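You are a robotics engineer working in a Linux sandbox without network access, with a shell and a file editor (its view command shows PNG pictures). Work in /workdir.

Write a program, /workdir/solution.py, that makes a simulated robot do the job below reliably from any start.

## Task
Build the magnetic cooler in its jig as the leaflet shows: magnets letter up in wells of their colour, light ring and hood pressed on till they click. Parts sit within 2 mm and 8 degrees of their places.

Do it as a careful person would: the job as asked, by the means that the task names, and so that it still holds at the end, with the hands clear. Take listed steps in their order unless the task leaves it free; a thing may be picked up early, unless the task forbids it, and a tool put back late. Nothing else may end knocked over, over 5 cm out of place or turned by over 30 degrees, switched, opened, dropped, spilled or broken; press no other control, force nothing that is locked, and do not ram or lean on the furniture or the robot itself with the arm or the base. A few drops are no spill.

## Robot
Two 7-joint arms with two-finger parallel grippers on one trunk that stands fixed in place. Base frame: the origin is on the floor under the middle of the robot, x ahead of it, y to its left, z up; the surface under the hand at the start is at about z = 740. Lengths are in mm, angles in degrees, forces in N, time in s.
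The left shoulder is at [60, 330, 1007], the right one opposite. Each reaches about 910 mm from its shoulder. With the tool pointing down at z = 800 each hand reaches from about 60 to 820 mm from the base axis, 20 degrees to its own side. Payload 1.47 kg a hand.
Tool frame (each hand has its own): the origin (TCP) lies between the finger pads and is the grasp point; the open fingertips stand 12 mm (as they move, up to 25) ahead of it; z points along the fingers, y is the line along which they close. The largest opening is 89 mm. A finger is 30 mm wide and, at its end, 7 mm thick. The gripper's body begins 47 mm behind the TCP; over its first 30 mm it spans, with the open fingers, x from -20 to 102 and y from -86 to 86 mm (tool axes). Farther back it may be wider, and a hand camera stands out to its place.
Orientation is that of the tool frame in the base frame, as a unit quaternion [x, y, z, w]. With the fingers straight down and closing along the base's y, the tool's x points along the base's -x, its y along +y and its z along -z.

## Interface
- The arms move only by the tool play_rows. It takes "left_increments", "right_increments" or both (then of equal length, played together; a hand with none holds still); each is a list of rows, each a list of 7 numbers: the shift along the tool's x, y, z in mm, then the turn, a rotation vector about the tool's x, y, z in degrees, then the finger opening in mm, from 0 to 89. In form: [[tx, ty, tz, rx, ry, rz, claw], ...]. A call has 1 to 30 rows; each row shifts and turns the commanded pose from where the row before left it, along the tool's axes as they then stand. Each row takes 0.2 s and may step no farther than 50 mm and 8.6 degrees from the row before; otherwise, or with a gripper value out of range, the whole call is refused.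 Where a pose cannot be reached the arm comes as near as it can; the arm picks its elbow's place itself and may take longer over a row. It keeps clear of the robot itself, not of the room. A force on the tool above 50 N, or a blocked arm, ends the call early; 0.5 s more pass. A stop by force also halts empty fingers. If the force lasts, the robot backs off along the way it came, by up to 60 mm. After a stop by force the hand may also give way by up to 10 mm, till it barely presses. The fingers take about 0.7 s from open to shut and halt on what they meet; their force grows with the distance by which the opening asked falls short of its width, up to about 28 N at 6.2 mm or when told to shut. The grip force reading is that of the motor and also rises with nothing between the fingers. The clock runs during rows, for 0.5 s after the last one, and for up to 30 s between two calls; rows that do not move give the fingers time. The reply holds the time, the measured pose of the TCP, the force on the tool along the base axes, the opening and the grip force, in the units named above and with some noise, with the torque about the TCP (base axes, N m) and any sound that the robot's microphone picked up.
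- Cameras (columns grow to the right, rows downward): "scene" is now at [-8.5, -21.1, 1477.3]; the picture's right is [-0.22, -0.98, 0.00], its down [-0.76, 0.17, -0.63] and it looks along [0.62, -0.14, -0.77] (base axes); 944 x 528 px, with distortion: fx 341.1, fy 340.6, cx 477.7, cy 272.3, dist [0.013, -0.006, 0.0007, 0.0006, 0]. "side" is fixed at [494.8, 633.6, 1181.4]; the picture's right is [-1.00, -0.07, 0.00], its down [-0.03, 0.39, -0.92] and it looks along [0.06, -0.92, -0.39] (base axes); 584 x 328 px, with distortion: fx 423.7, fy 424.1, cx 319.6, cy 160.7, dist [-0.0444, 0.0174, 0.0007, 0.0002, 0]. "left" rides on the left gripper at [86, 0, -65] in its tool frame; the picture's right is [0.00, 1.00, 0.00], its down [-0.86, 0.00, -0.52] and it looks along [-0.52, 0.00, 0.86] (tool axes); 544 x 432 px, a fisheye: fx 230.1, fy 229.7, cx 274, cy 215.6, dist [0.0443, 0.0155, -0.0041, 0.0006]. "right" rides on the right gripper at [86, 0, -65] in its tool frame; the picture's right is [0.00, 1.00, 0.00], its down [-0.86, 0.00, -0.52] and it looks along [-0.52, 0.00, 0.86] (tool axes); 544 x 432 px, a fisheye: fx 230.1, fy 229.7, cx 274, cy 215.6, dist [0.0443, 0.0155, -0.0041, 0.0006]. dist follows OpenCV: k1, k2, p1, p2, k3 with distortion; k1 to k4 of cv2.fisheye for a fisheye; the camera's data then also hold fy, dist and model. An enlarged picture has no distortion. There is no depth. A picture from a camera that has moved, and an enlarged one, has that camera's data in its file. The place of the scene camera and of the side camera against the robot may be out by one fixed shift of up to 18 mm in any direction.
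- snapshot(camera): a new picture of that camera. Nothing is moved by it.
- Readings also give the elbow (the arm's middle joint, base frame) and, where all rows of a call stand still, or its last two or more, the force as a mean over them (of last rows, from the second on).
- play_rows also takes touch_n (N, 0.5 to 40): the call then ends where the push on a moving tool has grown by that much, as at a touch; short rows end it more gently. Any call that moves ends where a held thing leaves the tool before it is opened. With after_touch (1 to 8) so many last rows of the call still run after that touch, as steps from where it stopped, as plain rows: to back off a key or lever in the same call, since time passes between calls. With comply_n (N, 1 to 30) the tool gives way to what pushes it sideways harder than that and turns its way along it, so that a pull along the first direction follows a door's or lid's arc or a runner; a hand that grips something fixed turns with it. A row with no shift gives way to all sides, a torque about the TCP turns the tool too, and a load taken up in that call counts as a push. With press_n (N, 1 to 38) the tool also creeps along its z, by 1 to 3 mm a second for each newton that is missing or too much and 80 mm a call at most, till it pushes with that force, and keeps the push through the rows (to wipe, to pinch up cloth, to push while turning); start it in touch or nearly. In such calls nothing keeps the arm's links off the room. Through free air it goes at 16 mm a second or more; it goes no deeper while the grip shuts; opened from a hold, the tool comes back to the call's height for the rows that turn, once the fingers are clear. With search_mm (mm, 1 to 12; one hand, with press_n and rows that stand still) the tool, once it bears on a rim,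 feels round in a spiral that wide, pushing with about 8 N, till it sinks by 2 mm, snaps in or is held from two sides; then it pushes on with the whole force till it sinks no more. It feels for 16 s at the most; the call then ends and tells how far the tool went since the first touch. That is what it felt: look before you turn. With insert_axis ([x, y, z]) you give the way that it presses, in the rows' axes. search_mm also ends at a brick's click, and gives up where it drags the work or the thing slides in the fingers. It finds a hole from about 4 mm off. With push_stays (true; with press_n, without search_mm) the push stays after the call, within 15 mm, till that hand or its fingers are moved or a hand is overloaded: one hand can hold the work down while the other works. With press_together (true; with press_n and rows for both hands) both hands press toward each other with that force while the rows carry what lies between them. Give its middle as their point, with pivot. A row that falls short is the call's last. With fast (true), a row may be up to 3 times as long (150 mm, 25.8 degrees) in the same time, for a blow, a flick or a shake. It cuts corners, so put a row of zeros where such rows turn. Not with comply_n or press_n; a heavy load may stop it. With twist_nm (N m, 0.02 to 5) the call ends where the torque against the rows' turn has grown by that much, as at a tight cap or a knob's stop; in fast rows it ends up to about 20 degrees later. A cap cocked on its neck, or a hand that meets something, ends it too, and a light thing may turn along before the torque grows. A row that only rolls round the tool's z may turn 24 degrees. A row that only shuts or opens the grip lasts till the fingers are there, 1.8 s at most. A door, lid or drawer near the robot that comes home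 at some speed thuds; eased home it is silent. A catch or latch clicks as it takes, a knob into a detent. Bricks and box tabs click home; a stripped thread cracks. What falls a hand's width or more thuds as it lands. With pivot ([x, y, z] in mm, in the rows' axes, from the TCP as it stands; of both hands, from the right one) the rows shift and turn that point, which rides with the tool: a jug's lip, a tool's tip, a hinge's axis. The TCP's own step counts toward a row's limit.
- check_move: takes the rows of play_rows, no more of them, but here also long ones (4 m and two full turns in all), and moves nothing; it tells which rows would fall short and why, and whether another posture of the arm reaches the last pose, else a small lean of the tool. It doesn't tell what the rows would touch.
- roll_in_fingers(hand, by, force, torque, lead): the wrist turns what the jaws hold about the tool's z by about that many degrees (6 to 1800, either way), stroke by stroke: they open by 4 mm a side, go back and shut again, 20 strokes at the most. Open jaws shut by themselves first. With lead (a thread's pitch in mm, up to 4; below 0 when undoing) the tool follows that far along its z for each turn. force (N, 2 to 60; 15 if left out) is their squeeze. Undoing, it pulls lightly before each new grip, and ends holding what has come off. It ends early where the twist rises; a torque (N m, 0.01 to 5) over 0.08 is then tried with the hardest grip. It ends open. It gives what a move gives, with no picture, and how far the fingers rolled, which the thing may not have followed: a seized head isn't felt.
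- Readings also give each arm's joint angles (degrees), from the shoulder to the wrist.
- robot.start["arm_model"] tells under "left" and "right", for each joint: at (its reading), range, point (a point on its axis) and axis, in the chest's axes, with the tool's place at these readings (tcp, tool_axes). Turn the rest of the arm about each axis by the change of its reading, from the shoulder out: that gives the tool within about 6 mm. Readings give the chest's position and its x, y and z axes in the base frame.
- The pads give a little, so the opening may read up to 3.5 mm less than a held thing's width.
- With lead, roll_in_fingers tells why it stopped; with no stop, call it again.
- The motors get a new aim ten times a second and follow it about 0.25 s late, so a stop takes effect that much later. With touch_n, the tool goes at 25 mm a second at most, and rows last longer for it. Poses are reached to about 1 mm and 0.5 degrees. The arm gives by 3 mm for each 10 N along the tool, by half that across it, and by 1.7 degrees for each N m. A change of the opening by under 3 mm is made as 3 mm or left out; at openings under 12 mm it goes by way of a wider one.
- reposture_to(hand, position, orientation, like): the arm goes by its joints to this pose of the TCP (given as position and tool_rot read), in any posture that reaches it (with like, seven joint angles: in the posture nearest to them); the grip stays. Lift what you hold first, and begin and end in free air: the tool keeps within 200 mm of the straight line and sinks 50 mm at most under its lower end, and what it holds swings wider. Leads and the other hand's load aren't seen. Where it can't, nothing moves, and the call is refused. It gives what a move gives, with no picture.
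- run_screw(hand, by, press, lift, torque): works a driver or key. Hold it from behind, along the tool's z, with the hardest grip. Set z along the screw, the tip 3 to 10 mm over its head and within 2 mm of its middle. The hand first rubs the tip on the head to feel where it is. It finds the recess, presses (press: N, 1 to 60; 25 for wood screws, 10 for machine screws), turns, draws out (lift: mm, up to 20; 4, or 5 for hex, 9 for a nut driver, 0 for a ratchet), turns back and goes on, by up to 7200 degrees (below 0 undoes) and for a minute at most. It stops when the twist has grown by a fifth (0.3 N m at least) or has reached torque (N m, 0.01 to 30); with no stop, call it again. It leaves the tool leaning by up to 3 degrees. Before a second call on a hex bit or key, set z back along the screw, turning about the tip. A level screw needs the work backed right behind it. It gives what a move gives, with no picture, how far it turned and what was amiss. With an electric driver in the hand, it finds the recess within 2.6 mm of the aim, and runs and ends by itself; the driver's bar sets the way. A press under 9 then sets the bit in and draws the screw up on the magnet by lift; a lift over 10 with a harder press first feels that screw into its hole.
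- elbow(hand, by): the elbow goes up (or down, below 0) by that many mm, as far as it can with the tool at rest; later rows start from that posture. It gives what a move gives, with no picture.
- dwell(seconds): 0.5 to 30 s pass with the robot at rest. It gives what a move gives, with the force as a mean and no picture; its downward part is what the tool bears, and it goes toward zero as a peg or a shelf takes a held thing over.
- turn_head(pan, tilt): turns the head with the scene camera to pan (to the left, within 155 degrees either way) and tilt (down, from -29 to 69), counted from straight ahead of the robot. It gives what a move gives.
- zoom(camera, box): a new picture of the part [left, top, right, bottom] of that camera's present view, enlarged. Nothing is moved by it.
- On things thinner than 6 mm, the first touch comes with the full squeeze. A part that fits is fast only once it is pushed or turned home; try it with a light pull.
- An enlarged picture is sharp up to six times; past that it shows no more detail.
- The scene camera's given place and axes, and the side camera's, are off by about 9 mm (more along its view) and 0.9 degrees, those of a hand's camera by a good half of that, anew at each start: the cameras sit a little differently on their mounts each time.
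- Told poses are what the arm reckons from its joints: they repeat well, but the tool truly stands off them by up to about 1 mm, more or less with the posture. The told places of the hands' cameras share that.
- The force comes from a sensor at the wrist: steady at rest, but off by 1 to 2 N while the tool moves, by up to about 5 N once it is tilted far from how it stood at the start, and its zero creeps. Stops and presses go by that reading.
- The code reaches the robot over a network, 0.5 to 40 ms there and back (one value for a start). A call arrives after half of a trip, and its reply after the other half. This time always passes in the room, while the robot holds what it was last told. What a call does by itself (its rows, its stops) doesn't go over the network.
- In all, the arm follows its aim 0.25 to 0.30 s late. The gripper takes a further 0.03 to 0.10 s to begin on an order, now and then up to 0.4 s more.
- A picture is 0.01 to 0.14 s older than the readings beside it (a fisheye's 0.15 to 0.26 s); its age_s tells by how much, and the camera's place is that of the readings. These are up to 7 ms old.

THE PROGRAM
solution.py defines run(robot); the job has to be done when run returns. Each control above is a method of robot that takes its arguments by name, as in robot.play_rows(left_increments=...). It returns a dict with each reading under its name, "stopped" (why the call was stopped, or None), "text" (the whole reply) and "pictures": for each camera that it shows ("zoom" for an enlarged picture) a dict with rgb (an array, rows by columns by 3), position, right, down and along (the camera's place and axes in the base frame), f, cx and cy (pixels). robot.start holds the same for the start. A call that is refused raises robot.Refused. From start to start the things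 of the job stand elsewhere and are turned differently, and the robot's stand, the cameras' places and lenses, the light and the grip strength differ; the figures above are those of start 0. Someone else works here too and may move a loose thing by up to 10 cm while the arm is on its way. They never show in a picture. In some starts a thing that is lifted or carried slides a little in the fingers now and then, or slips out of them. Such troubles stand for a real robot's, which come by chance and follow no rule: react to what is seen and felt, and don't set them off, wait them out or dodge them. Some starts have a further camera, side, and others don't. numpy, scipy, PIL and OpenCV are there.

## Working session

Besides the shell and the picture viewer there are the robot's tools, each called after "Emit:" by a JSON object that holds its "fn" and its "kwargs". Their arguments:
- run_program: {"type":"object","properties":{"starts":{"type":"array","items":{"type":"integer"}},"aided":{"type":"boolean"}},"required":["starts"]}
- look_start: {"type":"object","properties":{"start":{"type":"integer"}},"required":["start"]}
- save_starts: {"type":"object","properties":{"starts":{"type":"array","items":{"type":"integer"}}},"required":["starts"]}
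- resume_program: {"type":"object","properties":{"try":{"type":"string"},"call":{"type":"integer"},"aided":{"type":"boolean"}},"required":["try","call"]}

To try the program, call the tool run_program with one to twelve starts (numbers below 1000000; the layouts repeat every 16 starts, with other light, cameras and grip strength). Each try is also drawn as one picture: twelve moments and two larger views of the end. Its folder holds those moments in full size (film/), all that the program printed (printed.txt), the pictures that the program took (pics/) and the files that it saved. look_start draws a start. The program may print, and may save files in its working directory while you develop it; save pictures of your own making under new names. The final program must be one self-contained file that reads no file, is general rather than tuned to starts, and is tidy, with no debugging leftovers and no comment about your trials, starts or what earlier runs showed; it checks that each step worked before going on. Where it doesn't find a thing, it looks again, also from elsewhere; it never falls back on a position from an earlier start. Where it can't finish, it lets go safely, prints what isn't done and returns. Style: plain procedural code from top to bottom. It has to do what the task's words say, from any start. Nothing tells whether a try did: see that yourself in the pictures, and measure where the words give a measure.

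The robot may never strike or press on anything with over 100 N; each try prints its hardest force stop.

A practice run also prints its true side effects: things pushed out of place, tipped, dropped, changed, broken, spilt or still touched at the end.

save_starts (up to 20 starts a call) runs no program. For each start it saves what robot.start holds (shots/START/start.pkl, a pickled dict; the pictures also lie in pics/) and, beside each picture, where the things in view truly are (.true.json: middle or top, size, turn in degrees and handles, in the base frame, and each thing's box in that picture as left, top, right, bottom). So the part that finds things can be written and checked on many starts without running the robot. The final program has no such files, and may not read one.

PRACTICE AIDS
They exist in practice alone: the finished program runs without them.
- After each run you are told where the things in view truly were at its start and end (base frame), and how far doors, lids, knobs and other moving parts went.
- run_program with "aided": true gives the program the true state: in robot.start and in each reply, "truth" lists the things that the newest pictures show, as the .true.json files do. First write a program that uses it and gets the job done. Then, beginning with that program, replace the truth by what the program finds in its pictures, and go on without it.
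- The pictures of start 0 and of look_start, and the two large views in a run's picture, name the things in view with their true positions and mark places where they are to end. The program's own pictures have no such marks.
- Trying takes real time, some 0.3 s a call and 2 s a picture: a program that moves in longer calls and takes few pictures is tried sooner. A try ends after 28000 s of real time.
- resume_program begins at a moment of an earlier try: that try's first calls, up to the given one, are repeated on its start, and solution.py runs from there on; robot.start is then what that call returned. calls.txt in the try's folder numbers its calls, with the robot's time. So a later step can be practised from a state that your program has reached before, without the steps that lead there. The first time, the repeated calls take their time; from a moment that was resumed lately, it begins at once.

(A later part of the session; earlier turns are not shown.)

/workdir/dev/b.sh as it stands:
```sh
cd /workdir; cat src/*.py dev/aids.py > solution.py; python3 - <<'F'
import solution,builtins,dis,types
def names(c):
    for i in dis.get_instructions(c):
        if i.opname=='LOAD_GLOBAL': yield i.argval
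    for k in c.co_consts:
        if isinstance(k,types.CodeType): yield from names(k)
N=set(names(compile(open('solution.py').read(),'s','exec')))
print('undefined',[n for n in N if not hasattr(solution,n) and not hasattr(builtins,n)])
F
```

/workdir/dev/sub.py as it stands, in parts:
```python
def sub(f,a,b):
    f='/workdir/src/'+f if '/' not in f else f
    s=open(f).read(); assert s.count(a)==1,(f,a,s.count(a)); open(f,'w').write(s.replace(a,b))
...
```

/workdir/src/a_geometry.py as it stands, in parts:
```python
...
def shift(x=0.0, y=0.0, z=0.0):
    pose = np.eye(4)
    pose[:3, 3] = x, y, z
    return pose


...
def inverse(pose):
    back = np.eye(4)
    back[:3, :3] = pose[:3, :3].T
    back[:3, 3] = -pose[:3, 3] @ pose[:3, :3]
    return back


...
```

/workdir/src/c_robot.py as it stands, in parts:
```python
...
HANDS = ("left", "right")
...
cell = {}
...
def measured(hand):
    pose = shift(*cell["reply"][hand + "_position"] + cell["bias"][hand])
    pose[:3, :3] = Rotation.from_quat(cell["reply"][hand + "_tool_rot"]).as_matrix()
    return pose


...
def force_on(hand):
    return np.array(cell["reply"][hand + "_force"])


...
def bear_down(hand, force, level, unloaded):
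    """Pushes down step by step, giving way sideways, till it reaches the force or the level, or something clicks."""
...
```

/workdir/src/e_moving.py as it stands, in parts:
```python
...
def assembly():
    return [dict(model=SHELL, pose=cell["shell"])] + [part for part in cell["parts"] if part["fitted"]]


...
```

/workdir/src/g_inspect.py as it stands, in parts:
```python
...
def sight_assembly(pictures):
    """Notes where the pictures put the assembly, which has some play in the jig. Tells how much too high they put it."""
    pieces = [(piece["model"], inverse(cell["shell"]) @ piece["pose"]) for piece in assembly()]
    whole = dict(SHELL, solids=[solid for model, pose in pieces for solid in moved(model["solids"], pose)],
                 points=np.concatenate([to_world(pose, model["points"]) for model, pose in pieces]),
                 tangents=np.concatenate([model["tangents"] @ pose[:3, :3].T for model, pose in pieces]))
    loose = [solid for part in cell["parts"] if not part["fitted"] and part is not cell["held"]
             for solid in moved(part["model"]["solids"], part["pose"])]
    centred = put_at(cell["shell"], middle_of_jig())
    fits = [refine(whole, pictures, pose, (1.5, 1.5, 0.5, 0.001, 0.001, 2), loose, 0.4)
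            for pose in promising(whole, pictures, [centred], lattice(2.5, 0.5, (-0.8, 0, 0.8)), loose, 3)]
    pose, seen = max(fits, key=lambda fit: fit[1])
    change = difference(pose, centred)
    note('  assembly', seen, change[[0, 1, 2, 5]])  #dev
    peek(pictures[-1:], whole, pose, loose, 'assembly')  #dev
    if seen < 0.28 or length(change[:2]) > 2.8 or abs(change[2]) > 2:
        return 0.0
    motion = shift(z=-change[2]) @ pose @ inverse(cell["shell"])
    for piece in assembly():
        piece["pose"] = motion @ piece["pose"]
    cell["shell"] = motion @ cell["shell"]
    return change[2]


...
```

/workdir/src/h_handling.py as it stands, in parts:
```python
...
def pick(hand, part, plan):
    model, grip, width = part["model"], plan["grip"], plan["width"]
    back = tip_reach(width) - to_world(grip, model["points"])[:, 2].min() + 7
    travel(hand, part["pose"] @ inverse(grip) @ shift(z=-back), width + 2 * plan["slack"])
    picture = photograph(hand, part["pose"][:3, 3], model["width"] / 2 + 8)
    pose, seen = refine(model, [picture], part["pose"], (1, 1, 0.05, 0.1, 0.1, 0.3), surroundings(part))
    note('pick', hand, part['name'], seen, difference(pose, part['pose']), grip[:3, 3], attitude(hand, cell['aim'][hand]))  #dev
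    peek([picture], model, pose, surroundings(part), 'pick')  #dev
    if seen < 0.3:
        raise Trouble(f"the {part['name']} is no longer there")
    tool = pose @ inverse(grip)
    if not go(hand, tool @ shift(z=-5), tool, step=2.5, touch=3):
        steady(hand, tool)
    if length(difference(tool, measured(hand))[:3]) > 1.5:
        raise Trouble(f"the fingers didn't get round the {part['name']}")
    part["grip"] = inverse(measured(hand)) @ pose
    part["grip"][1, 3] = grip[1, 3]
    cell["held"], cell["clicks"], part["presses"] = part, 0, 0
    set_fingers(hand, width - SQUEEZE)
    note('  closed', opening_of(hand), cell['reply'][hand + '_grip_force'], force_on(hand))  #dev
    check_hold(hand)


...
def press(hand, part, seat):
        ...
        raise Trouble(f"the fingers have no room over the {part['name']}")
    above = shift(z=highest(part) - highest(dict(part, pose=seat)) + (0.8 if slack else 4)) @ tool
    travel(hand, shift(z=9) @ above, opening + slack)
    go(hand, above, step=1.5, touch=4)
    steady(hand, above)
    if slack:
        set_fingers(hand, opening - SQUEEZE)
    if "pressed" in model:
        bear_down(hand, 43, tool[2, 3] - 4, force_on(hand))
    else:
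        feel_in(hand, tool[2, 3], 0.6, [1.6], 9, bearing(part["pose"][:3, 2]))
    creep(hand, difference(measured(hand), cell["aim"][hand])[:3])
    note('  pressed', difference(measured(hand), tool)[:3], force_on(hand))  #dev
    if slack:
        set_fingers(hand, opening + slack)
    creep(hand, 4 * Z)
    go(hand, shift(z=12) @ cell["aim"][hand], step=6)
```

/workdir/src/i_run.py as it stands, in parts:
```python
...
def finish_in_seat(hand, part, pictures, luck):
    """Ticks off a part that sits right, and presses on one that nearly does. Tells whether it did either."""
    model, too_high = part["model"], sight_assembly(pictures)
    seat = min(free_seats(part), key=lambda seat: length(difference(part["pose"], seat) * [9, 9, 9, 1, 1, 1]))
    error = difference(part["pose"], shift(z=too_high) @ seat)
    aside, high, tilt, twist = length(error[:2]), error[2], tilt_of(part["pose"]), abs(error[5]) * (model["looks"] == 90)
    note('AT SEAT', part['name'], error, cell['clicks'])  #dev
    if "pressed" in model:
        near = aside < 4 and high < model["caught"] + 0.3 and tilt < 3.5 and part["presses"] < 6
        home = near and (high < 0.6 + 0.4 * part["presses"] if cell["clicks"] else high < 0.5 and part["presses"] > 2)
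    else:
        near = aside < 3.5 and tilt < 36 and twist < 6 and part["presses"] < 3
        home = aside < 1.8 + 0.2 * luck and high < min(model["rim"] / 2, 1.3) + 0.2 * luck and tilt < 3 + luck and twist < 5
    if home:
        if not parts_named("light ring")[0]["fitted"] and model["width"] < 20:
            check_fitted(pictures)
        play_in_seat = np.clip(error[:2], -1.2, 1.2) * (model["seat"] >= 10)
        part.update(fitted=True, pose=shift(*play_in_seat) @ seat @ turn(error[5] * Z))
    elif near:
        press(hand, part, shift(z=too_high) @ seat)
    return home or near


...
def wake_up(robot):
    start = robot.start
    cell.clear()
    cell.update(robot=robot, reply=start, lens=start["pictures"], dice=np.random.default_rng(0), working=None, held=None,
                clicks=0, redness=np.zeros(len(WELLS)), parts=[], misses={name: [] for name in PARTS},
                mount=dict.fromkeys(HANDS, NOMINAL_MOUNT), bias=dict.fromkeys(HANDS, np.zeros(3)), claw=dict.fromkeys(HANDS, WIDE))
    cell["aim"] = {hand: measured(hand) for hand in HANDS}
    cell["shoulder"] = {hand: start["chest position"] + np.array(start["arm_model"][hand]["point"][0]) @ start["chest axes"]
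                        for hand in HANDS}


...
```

```bash
cd /workdir/dev && cat sub.py && PYTHONPATH=. python3 - <<'E'
from sub import *
sub('g_inspect','''    motion = shift(z=-change[2]) @ pose @ inverse(cell["shell"])
    for piece in assembly():
        piece["pose"] = motion @ piece["pose"]
    cell["shell"] = motion @ cell["shell"]
''','''    cell["shell"] = shift(z=-change[2]) @ pose
    for piece, (_, place) in zip(assembly(), pieces):
        piece["pose"] = cell["shell"] @ place
''')
E
cd ..; grep -n "cell\[\"shell\"\] = shift" src/*.py; cat src/d_pictures.py src/f_finding.py
```

```text
def sub(f,a,b):
    f='/workdir/src/'+f if '/' not in f else f
    s=open(f).read(); assert s.count(a)==1,(f,a,s.count(a)); open(f,'w').write(s.replace(a,b))
def func(f,name,new):
    import re
    f='/workdir/src/'+f; s=open(f).read()
    m=re.search(r'^def '+name+r'\(.*?(?=^\S|\Z)'.replace('.*?','[^\n]*\n.*?'),s,re.S|re.M); assert m,name
    tail='\n\n\n' if m.end()<len(s) else '\n'
    open(f,'w').write(s[:m.start()]+(new.strip('\n')+tail if new else '')+s[m.end():])


# ---------------------------------------------------------------- pictures

def camera_pose(data):
    pose = shift(*data["position"])
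    pose[:3, :3] = Rotation.from_matrix(np.array([data["right"], data["down"], data["along"]]).T).as_matrix()
    return pose


NOMINAL_MOUNT = camera_pose(dict(position=(86, 0, -65), right=Y, down=(-0.8557, 0, -0.5174), along=(-0.5174, 0, 0.8557)))


def edges_in(rgb):
    """An image with its colour gradients and their noise."""
    smooth = cv2.GaussianBlur(rgb, (0, 0), 1.1)
    slopes = [cv2.Sobel(smooth, cv2.CV_32F, 1 - axis, axis, scale=1 / 8) for axis in (0, 1)]
    return dict(rgb=rgb, slopes=slopes, grain=max(np.median(np.hypot(length(slopes[0]), length(slopes[1]))[::3, ::3]), 0.3))


def picture_of(data, hand=None):
    """A picture with its camera's pose and what stands in front of the lens."""
    picture = dict(edges_in(np.asarray(data["rgb"], np.float32)), f=data["f"], middle=np.array([data["cx"], data["cy"]]),
                   pose=camera_pose(data), fingers=[])
    if hand:
        tool = shift(*cell["bias"][hand]) @ picture["pose"] @ inverse(NOMINAL_MOUNT)
        solids = finger_solids(opening_of(hand)) + [box((-20, 22), (-70, 70), (-80, -44))]
        picture.update(tool=tool, pose=tool @ cell["mount"][hand], fingers=moved(solids, tool))
    return picture


def project(picture, points):
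    local = to_local(picture["pose"], points)
    return picture["f"] * local[..., :2] / np.maximum(local[..., 2:], 1) + picture["middle"]


def sample(image, pixels):
    pixels = np.clip(pixels, -9999, 9999).astype(np.float32)
    return cv2.remap(image, pixels[..., 0], pixels[..., 1], cv2.INTER_LINEAR)


def in_frame(picture, pixels, border=3):
    return ((pixels > border) & (pixels < np.array(picture["rgb"].shape[1::-1]) - 1 - border)).all(-1)


def photograph(hand, point, radius):
    """An enlarged picture, from a hand's camera, of a ball of that radius round the point."""
    lens = cell["lens"][hand]
    local = to_local(measured(hand) @ cell["mount"][hand], point)
    half = max(radius * length(local) / local[2] ** 2, 0.2)
    sides = local[:2] / local[2] + half * np.array([[-1, 0], [0, -1], [1, 0], [0, 1]])
    angles = np.arctan(length(sides))
    bent = angles * np.polyval([*lens["dist"][::-1], 1], angles ** 2)
    pixels = lens["f"] * unit(sides) * bent[:, None] + [lens["cx"], lens["cy"]]
    size = np.array(np.shape(lens["rgb"])[1::-1])
    low = np.clip(np.floor([pixels[0, 0], pixels[1, 1]]), 0, size - 40)
    high = np.clip(np.ceil([pixels[2, 0], pixels[3, 1]]), low + 40, size)
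    time.sleep(0.25)  # a picture is older than the readings, and must not show the arm still moving
    reply = cell["robot"].zoom(camera=hand, box=[int(value) for value in (*low, *high)])
    return picture_of(reply["pictures"]["zoom"], hand)


# ---------------------------------------------------------------- fitting models to pictures

# How far a pose may be in doubt: in every way, as it stands upright, or as it does so at a known level.
FREE = (5, 5, 5, 20, 20, 20)
UPRIGHT = (5, 5, 5, 0.001, 0.001, 20)
LEVEL = (20, 20, 0.001, 0.001, 0.001, 5)


def traced(picture, model, pose, others):
    """The model's visible edge points, and the edges' normals in the picture."""
    points, tangents = outline(model, pose, picture["pose"][:3, 3], [*others, *picture["fingers"]])
    pixels = project(picture, to_world(pose, points))
    along = unit(project(picture, to_world(pose, points + 0.1 * tangents)) - pixels)
    inside = in_frame(picture, pixels)
    return points[inside], along[inside, ::-1] * [1, -1]


def edges_across(picture, pixels, normals, reach):
    """Offsets and weights of the edges that cross each normal within so many pixels."""
    steps = np.arange(-np.ceil(reach), np.ceil(reach) + 1)
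    lines = pixels[:, None] + steps[:, None] * normals[:, None]
    along = normals[:, ::-1] * [-1, 1]
    dx, dy = (sum(sample(slope, lines + k * along[:, None]) for k in (-2.5, 0, 2.5)) / 3 for slope in picture["slopes"])
    across, askew = (length(dx * way[:, None, :1] + dy * way[:, None, 1:]) for way in (normals, along))
    before, peak, after = across[:, :-2], across[:, 1:-1], across[:, 2:]
    found = (peak > before) & (peak >= after) & (peak > 2.5 * askew[:, 1:-1])
    offsets = steps[1:-1] + found * 0.5 * (after - before) / np.maximum(2 * peak - before - after, 1e-6)
    peak = found * peak
    return offsets, np.clip(peak / picture["grain"] / 2.5 - 0.5, 0, 1) * np.sqrt(peak / (peak.max(1, keepdims=True) + 1e-6))


def settle(scene, doubts, widths):
    """Finds the numbers with which scene(numbers) lies on the pictures' edges.

    The scene is a list of (picture, model, pose, other solids). Each number is expected within its doubt of zero.
    Edges attract over each of the widths in turn. Returns the numbers and the share of the outline that was seen.
    """
    numbers, doubts = np.zeros(len(doubts)), np.array(doubts, float)
    for width in widths:
        views = scene(numbers)
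        varied = [scene(numbers + 0.01 * row) for row in np.eye(len(numbers))]
        terms = []
        for index, (picture, model, pose, others) in enumerate(views):
            points, normals = traced(picture, model, pose, others)
            if len(points) < 5:
                continue
            pixels = project(picture, to_world(pose, points))
            moves = [project(view[index][0], to_world(view[index][2], points)) - pixels for view in varied]
            spread = max(width * picture["f"] / to_local(picture["pose"], pose[:3, 3])[2], 0.8)
            terms.append(((np.array(moves) * normals).sum(-1).T / 0.01, spread,
                          *edges_across(picture, pixels, normals, 3.5 * spread + 2)))
        if not terms:
            return numbers, 0.0
        change = np.zeros(len(numbers))
        for _ in range(8):
            matrix, pull, seen = np.diag(1 / doubts ** 2), -numbers / doubts ** 2, []
            for slope, spread, offsets, weights in terms:
                near = weights * np.exp(-0.5 * ((offsets - (slope @ change)[:, None]) / spread) ** 2)
                total = near.sum(1) + 1e-9
                # Neighbouring edge points share their errors, so several count as one.
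                trust = total / (total + 0.15) / spread ** 2 / 2
                matrix += (slope.T * trust) @ slope
                pull += (slope.T * trust) @ ((near * offsets).sum(1) / total)
                seen.append(near.max(1))
            change = np.linalg.solve(matrix, pull)
        numbers = numbers + change
    return numbers, np.concatenate(seen).mean()


def refine(model, pictures, pose, doubts, others=(), blur=0.6, axes=np.eye(3)):
    """The pose nearby that fits the pictures best, and the share of the outline that was seen."""
    def posed(numbers):
        return nudged(pose, np.r_[axes @ numbers[:3], axes @ numbers[3:6]])

    def scene(numbers):
        # The told poses are a little off, and differently so for each picture.
        slack = numbers[6:].reshape(-1, 3)
        slack = slack - slack.mean(0)
        return [(picture, model, shift(*off) @ posed(numbers), others) for picture, off in zip(pictures, slack)]

    change, seen = settle(scene, [*doubts] + [0.15] * 3 * len(pictures), narrowing(blur))
    return posed(change), seen


def narrowing(blur):
    return np.geomspace(blur, 0.12, int(np.log(blur / 0.12) / 0.36) + 1)


def edge_field(picture, blur):
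    """Edge strength, levelled, as a complex number that points at twice the angle of the edge's normal."""
    slope = picture["slopes"][0] + 1j * picture["slopes"][1]
    energy = (np.abs(slope) ** 2).sum(-1)
    field = (slope ** 2).sum(-1) / (cv2.dilate(energy, np.ones((5, 5))) + (3 * picture["grain"]) ** 2)
    return (cv2.GaussianBlur(field.real, (0, 0), blur) + 1j * cv2.GaussianBlur(field.imag, (0, 0), blur)).astype(np.complex64)


def promising(model, pictures, guesses, shifts, others, count):
    """Tries every guess with every shift, and tells the poses whose outlines run along the most edges."""
    fields = [edge_field(picture, 0.45 * model["step"] * picture["f"] / to_local(picture["pose"], guesses[0][:3, 3])[2])
              for picture in pictures]
    ranked = []
    for pose in guesses:
        scores = np.zeros(len(shifts))
        for picture, field in zip(pictures, fields):
            points, normals = traced(picture, model, shift(z=shifts[:, 2].max()) @ pose, others)
            some = np.linspace(0, len(points) - 1, min(len(points), 100 if len(guesses) * len(shifts) > 500 else 400)).astype(int)
            points, ways = to_world(pose, points[some]), ((normals[some] @ [1, -1j]) ** 2).astype(np.complex64)
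            for first in range(0, len(shifts), 250):
                pixels = np.rint(project(picture, points + shifts[first:first + 250, None])).astype(int)
                found = field[pixels[..., 1].clip(0, field.shape[0] - 1), pixels[..., 0].clip(0, field.shape[1] - 1)]
                scores[first:first + 250] += (found @ ways).real / (len(some) + 10)
        for _ in range(count if len(guesses) < count else 1):
            best = scores.argmax()
            ranked.append((scores[best], shift(*shifts[best]) @ pose))
            scores[length(shifts - shifts[best]) < 1.6 * model["step"]] = -1
    return [pose for _, pose in sorted(ranked, key=lambda entry: -entry[0])[:count]]


def best_fit(model, pictures, guesses, shifts, doubts, others=(), tries=4):
    """The best of the promising poses once they are refined. Poses inside other things count for less."""
    fits = [refine(model, pictures, pose, doubts, others, 0.6 * model["step"])
            for pose in promising(model, pictures, guesses, shifts, others, tries)]
    sunk = [max(-gap(others, to_world(pose, model["points"])).min() - 2, 0) for pose, _ in fits]
    return max(((pose, seen - 0.08 * depth) for (pose, seen), depth in zip(fits, sunk)), key=lambda fit: fit[1])


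def lattice(reach, step, levels=(0,)):
    ticks = np.arange(-round(reach / step), round(reach / step) + 1) * step
    return np.array([p for p in itertools.product(ticks, ticks, levels) if np.hypot(p[0], p[1]) <= reach + step / 2])


# ---------------------------------------------------------------- finding things

def top_view(pictures, frame, xs, ys):
    """The pictures laid onto the xy plane of a frame, and the place of each pixel in that frame."""
    places = np.stack(np.broadcast_arrays(xs[:, None], ys, 0.0), -1)
    view = np.zeros(places.shape, np.float32)
    nearest = np.full(places.shape[:2], np.inf)
    for picture in pictures:
        pixels = project(picture, to_world(frame, places))
        size = np.array(picture["rgb"].shape[1::-1]) - 1
        outward = np.abs(pixels / size - 0.5).max(-1)
        view[outward < nearest] = sample(picture["rgb"], pixels.clip(0, size))[outward < nearest]
        nearest = np.minimum(nearest, outward)
    return view, places


def tinge(rgb, hue):
    """How strong a hue is in each pixel. Red lies at 0, blue at 120, green at 210 and yellow at 280."""
    level = np.log(rgb + 10)
    red, blue = level[..., 0] - level[..., 1], level[..., 2] - level[..., 1]
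    cos, sin = heading(hue)[:2].tolist()
    return red * cos + blue * sin - np.abs(blue * cos - red * sin)


def disc(diameter):
    return cv2.getStructuringElement(cv2.MORPH_ELLIPSE, (int(diameter) | 1,) * 2)


def opened(image, diameter):
    """The image without what is bright and narrower than the diameter."""
    return cv2.morphologyEx(image, cv2.MORPH_OPEN, disc(diameter))


def find_pallet():
    """Finds the green pallet with the head's camera, and tells the picture that shows it."""
    lens = cell["lens"]["scene"]
    middle, size = np.array([lens["cx"], lens["cy"]]), np.array(np.shape(lens["rgb"])[1::-1])
    corners = np.clip(middle + lens["f"] * np.array([[-0.9, -0.6], [0.9, 0.5]]), 0, size)
    for pan, tilt in ((0, 50), (-25, 50), (25, 50), (0, 62), (0, 38)):
        cell["robot"].turn_head(pan=pan, tilt=tilt)
        time.sleep(0.25)
        picture = picture_of(cell["robot"].zoom(camera="scene", box=corners.astype(int).ravel().tolist())["pictures"]["zoom"])
        guesses = []
        for yaw in range(-44, 45, 4):
            frame = shift(z=TABLE_LEVEL + PALLET_THICKNESS) @ turn(yaw * Z)
            view, places = top_view([picture], frame, np.arange(0, 1100, 5), np.arange(-900, 900, 5))
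            green = np.log(view + 10) @ [-1, 2, -1]
            contrast = cv2.blur(green, (125, 65)) - cv2.blur(green, (135, 75))
            guesses.append((contrast.max(), frame @ shift(*places.reshape(-1, 3)[contrast.argmax()])))
        contrast, pose = max(guesses, key=lambda guess: guess[0])
        cell["pallet"], seen = refine(PALLET, [picture], pose, LEVEL, blur=8)
        note('pallet', contrast, seen, cell['pallet'][:3, 3], bearing(cell['pallet'][:3, 0]))  #dev
        if contrast > 0.035:
            return picture
    raise Trouble("the pallet can't be found")


def find_leaflet(picture):
    """The room that the leaflet takes, in the pallet's frame: it leans back from a line behind the pallet."""
    frame = cell["pallet"] @ shift(z=-PALLET_THICKNESS)
    view, places = top_view([picture], frame, np.arange(176, 420, 2), np.arange(-400, 400, 2))
    light = view.min(-1).astype(np.uint8)
    white = opened(cv2.threshold(light, 0, 1, cv2.THRESH_OTSU)[1], 5) > 0
    feet = places[white.argmax(0), np.arange(white.shape[1])][white.any(0)]
    lines = []
    for yaw in range(-25, 26):
        local = to_local(turn(yaw * Z), feet)
        lines += [(local[np.abs(local[:, 0] - depth) < 3], yaw) for depth in local[::10, 0]]
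    line, yaw = max(lines, key=lambda entry: len(entry[0]), default=([], 0))
    if len(line) < 60:
        line, yaw = np.array([[190, 0, 0]]), 0
    # It may go on behind something else at either end, up to its whole width.
    first, last = np.percentile(line[:, 1], [3, 97])
    sheet = box((0, 200), (min(first - 15, last - 420), max(last + 15, first + 420)), (0, 330))
    return moved([sheet], turn(yaw * Z) @ shift(line[:, 0].mean() - 8, 0, -PALLET_THICKNESS) @ turn(33 * Y))[0]


def roundness(field, inner, outer):
    """How far the edges between two radii run round each pixel, on the worse half of the way round."""
    offsets = np.add.outer(1j * np.arange(-outer, outer + 1), np.arange(-outer, outer + 1))
    scores = []
    for sector in range(8):
        band = (np.abs(offsets) >= inner) & (np.abs(offsets) <= outer) & (np.angle(offsets, deg=True) % 360 // 45 == sector)
        kernel = band * np.exp(2j * np.angle(offsets)) / band.sum()
        scores.append(cv2.filter2D(field.real, -1, kernel.real) + cv2.filter2D(field.imag, -1, kernel.imag))
    return np.sort(scores, 0)[:4].mean(0)


def likeness(view):
    """How much each square millimetre of a top view, of twice that fineness, looks like the middle of each part."""
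    def soft(image, blur):
        return cv2.GaussianBlur(image, (0, 0), blur)

    def blob(image, least, most):
        image = opened(cv2.morphologyEx(image, cv2.MORPH_CLOSE, disc(5)), least)
        return soft(image - opened(image, most), least / 3)

    colour = {name: tinge(soft(view, 2)[::2, ::2], model["hue"]).clip(0, 0.5) for name, model in PARTS.items() if "hue" in model}
    # Where copper glares it looks yellow or white.
    warm = np.maximum(colour["copper block"], colour["ring fan"])
    field = edge_field(edges_in(np.log(view + 10) * 100), 0.5)
    rim, grille, fins = (roundness(*band)[::2, ::2] for band in ((field, 48, 64), (field, 22, 46), (-field, 14, 34)))
    white = blob(opened(np.log(soft(view, 0.8).min(-1) + 10), 19)[::2, ::2], 11, 25)
    return {"ring fan": blob(colour["ring fan"], 24, 61),
            "grille hood": grille,
            "light ring": rim,
            "heat sink": fins,
            "red magnet": blob(colour["red magnet"], 7, 25),
            "blue magnet": blob(colour["blue magnet"], 7, 25),
            "copper block": blob(warm, 13, 35) + white * (0.1 + 2 * soft(warm, 8)),
            "cooling tile": white}


def overview(wander):
    """Pictures of each half of the pallet, taken from high above by the hand on that side."""
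    views = {}
    for hand, side in sorted(zip(HANDS, (1, -1)), key=lambda pair: pair[0] != cell["working"]):
        point = to_world(cell["pallet"], [0, side * 215, 0] + cell["dice"].uniform(-wander, wander, 3) * (X + Y))
        travel(hand, view_pose(hand, point, (side * 90 - bearing(point - cell["shoulder"][hand])) % 360, 0, 275), WIDE)
        views[hand] = [photograph(hand, to_world(cell["pallet"], np.array([x, side * y, 0])), 76)
                       for x in (-140, 0, 140) for y in (45, 175, 320)]
    return views


def survey(views):
    """Notes where the loose parts are."""
    for hand, picture in [(hand, picture) for hand in HANDS for picture in views[hand]]:
        picture.update(pose=picture["tool"] @ cell["mount"][hand], slopes=None)
    frame, halves = cell["pallet"] @ shift(z=8), []
    for hand, side in zip(HANDS, (1, -1)):
        view, places = top_view(views[hand], frame, np.arange(-230, 230, 0.5), side * 170 + np.arange(-230, 230, 0.5))
        places = places[::2, ::2]
        weight = (side * places[..., 1] > -12) * np.clip(2 - gap(PALLET["solids"], places) / 30, 0.3, 1)
        weight *= gap([NEXT_WORK_PLACE, cell["leaflet"]], places - PALLET_THICKNESS * Z) > 8
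        places = to_world(frame, places)
        halves.append((likeness(view), weight, places, views[hand][0]["pose"][:3, 3]))
    cell["parts"] = [part for part in cell["parts"] if part["fitted"]]
    taken = []
    for name in halves[0][0]:
        model = PARTS[name]
        for _ in range(model.get("count", 1) - len(parts_named(name))):
            peaks = []
            for scores, weight, places, eye in halves:
                score = scores[name] * weight * (1 - 0.7 * (off_centre(places) < 45 + model["width"] / 2))
                for point, width in taken + [(part["pose"][:3, 3], model["width"]) for part in parts_named(name)]:
                    score *= 1 - 0.9 * (length((places - point)[..., :2]) < (width + model["width"]) / 2 + 5)
                for point in cell["misses"][name]:
                    score *= 1 - 0.5 * (length((places - point)[..., :2]) < model["width"] / 2 + 12)
                peaks.append((score.max(), places.reshape(-1, 3)[score.argmax()], eye))
            _, point, eye = max(peaks, key=lambda peak: peak[0])
            taken.append((point, model["width"]))
            beside = gap(PALLET["solids"], to_local(frame, point)) > 2
            top = cell["pallet"][2, 3] - beside * PALLET_THICKNESS + (off_centre(point) < 50) * JIG_HEIGHT + model["height"]
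            point = eye + (point - eye) * (eye[2] - top) / (eye[2] - point[2])
            cell["parts"].append(dict(name=name, model=model, pose=shift(*point - model["height"] / 2 * Z),
                                      fitted=False, presses=0))
            found(name, _, point, halves, taken)  #devTraceback (most recent call last):
  File "<stdin>", line 2, in <module>
  File "/workdir/dev/sub.py", line 3, in sub
    s=open(f).read(); assert s.count(a)==1,(f,a,s.count(a)); open(f,'w').write(s.replace(a,b))
      ~~~~^^^
FileNotFoundError: [Errno 2] No such file or directory: '/workdir/src/g_inspect'
```

```bash
cd /workdir/dev && PYTHONPATH=. python3 - <<'E'
from sub import *
sub('g_inspect.py','''    motion = shift(z=-change[2]) @ pose @ inverse(cell["shell"])
    for piece in assembly():
        piece["pose"] = motion @ piece["pose"]
    cell["shell"] = motion @ cell["shell"]
''','''    cell["shell"] = shift(z=-change[2]) @ pose
    for piece, (_, place) in zip(assembly(), pieces):
        piece["pose"] = cell["shell"] @ place
''')
sub('i_run.py','''        home = near and (high < 0.6 + 0.4 * part["presses"] if cell["clicks"] else high < 0.5 and part["presses"] > 2)
''','''        home = near and (high < 0.6 + 0.4 * part["presses"] if cell["clicks"] else high < 0.5 and cell["full presses"] > 2)
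''')
sub('i_run.py','''    cell["aim"] = {hand: measured(hand) for hand in HANDS}
''','''    cell["full presses"] = 0
    cell["aim"] = {hand: measured(hand) for hand in HANDS}
''')
sub('h_handling.py','''    cell["held"], cell["clicks"], part["presses"] = part, 0, 0
''','''    cell["held"], cell["clicks"], cell["full presses"], part["presses"] = part, 0, 0, 0
''')
sub('h_handling.py','''        bear_down(hand, 43, tool[2, 3] - 4, force_on(hand))
''','''        unloaded = force_on(hand)
        bear_down(hand, 43, tool[2, 3] - 4, unloaded)
        cell["full presses"] += force_on(hand)[2] - unloaded[2] > 38
''')
E
cd .. && bash dev/b.sh
```

```text
undefined []
```

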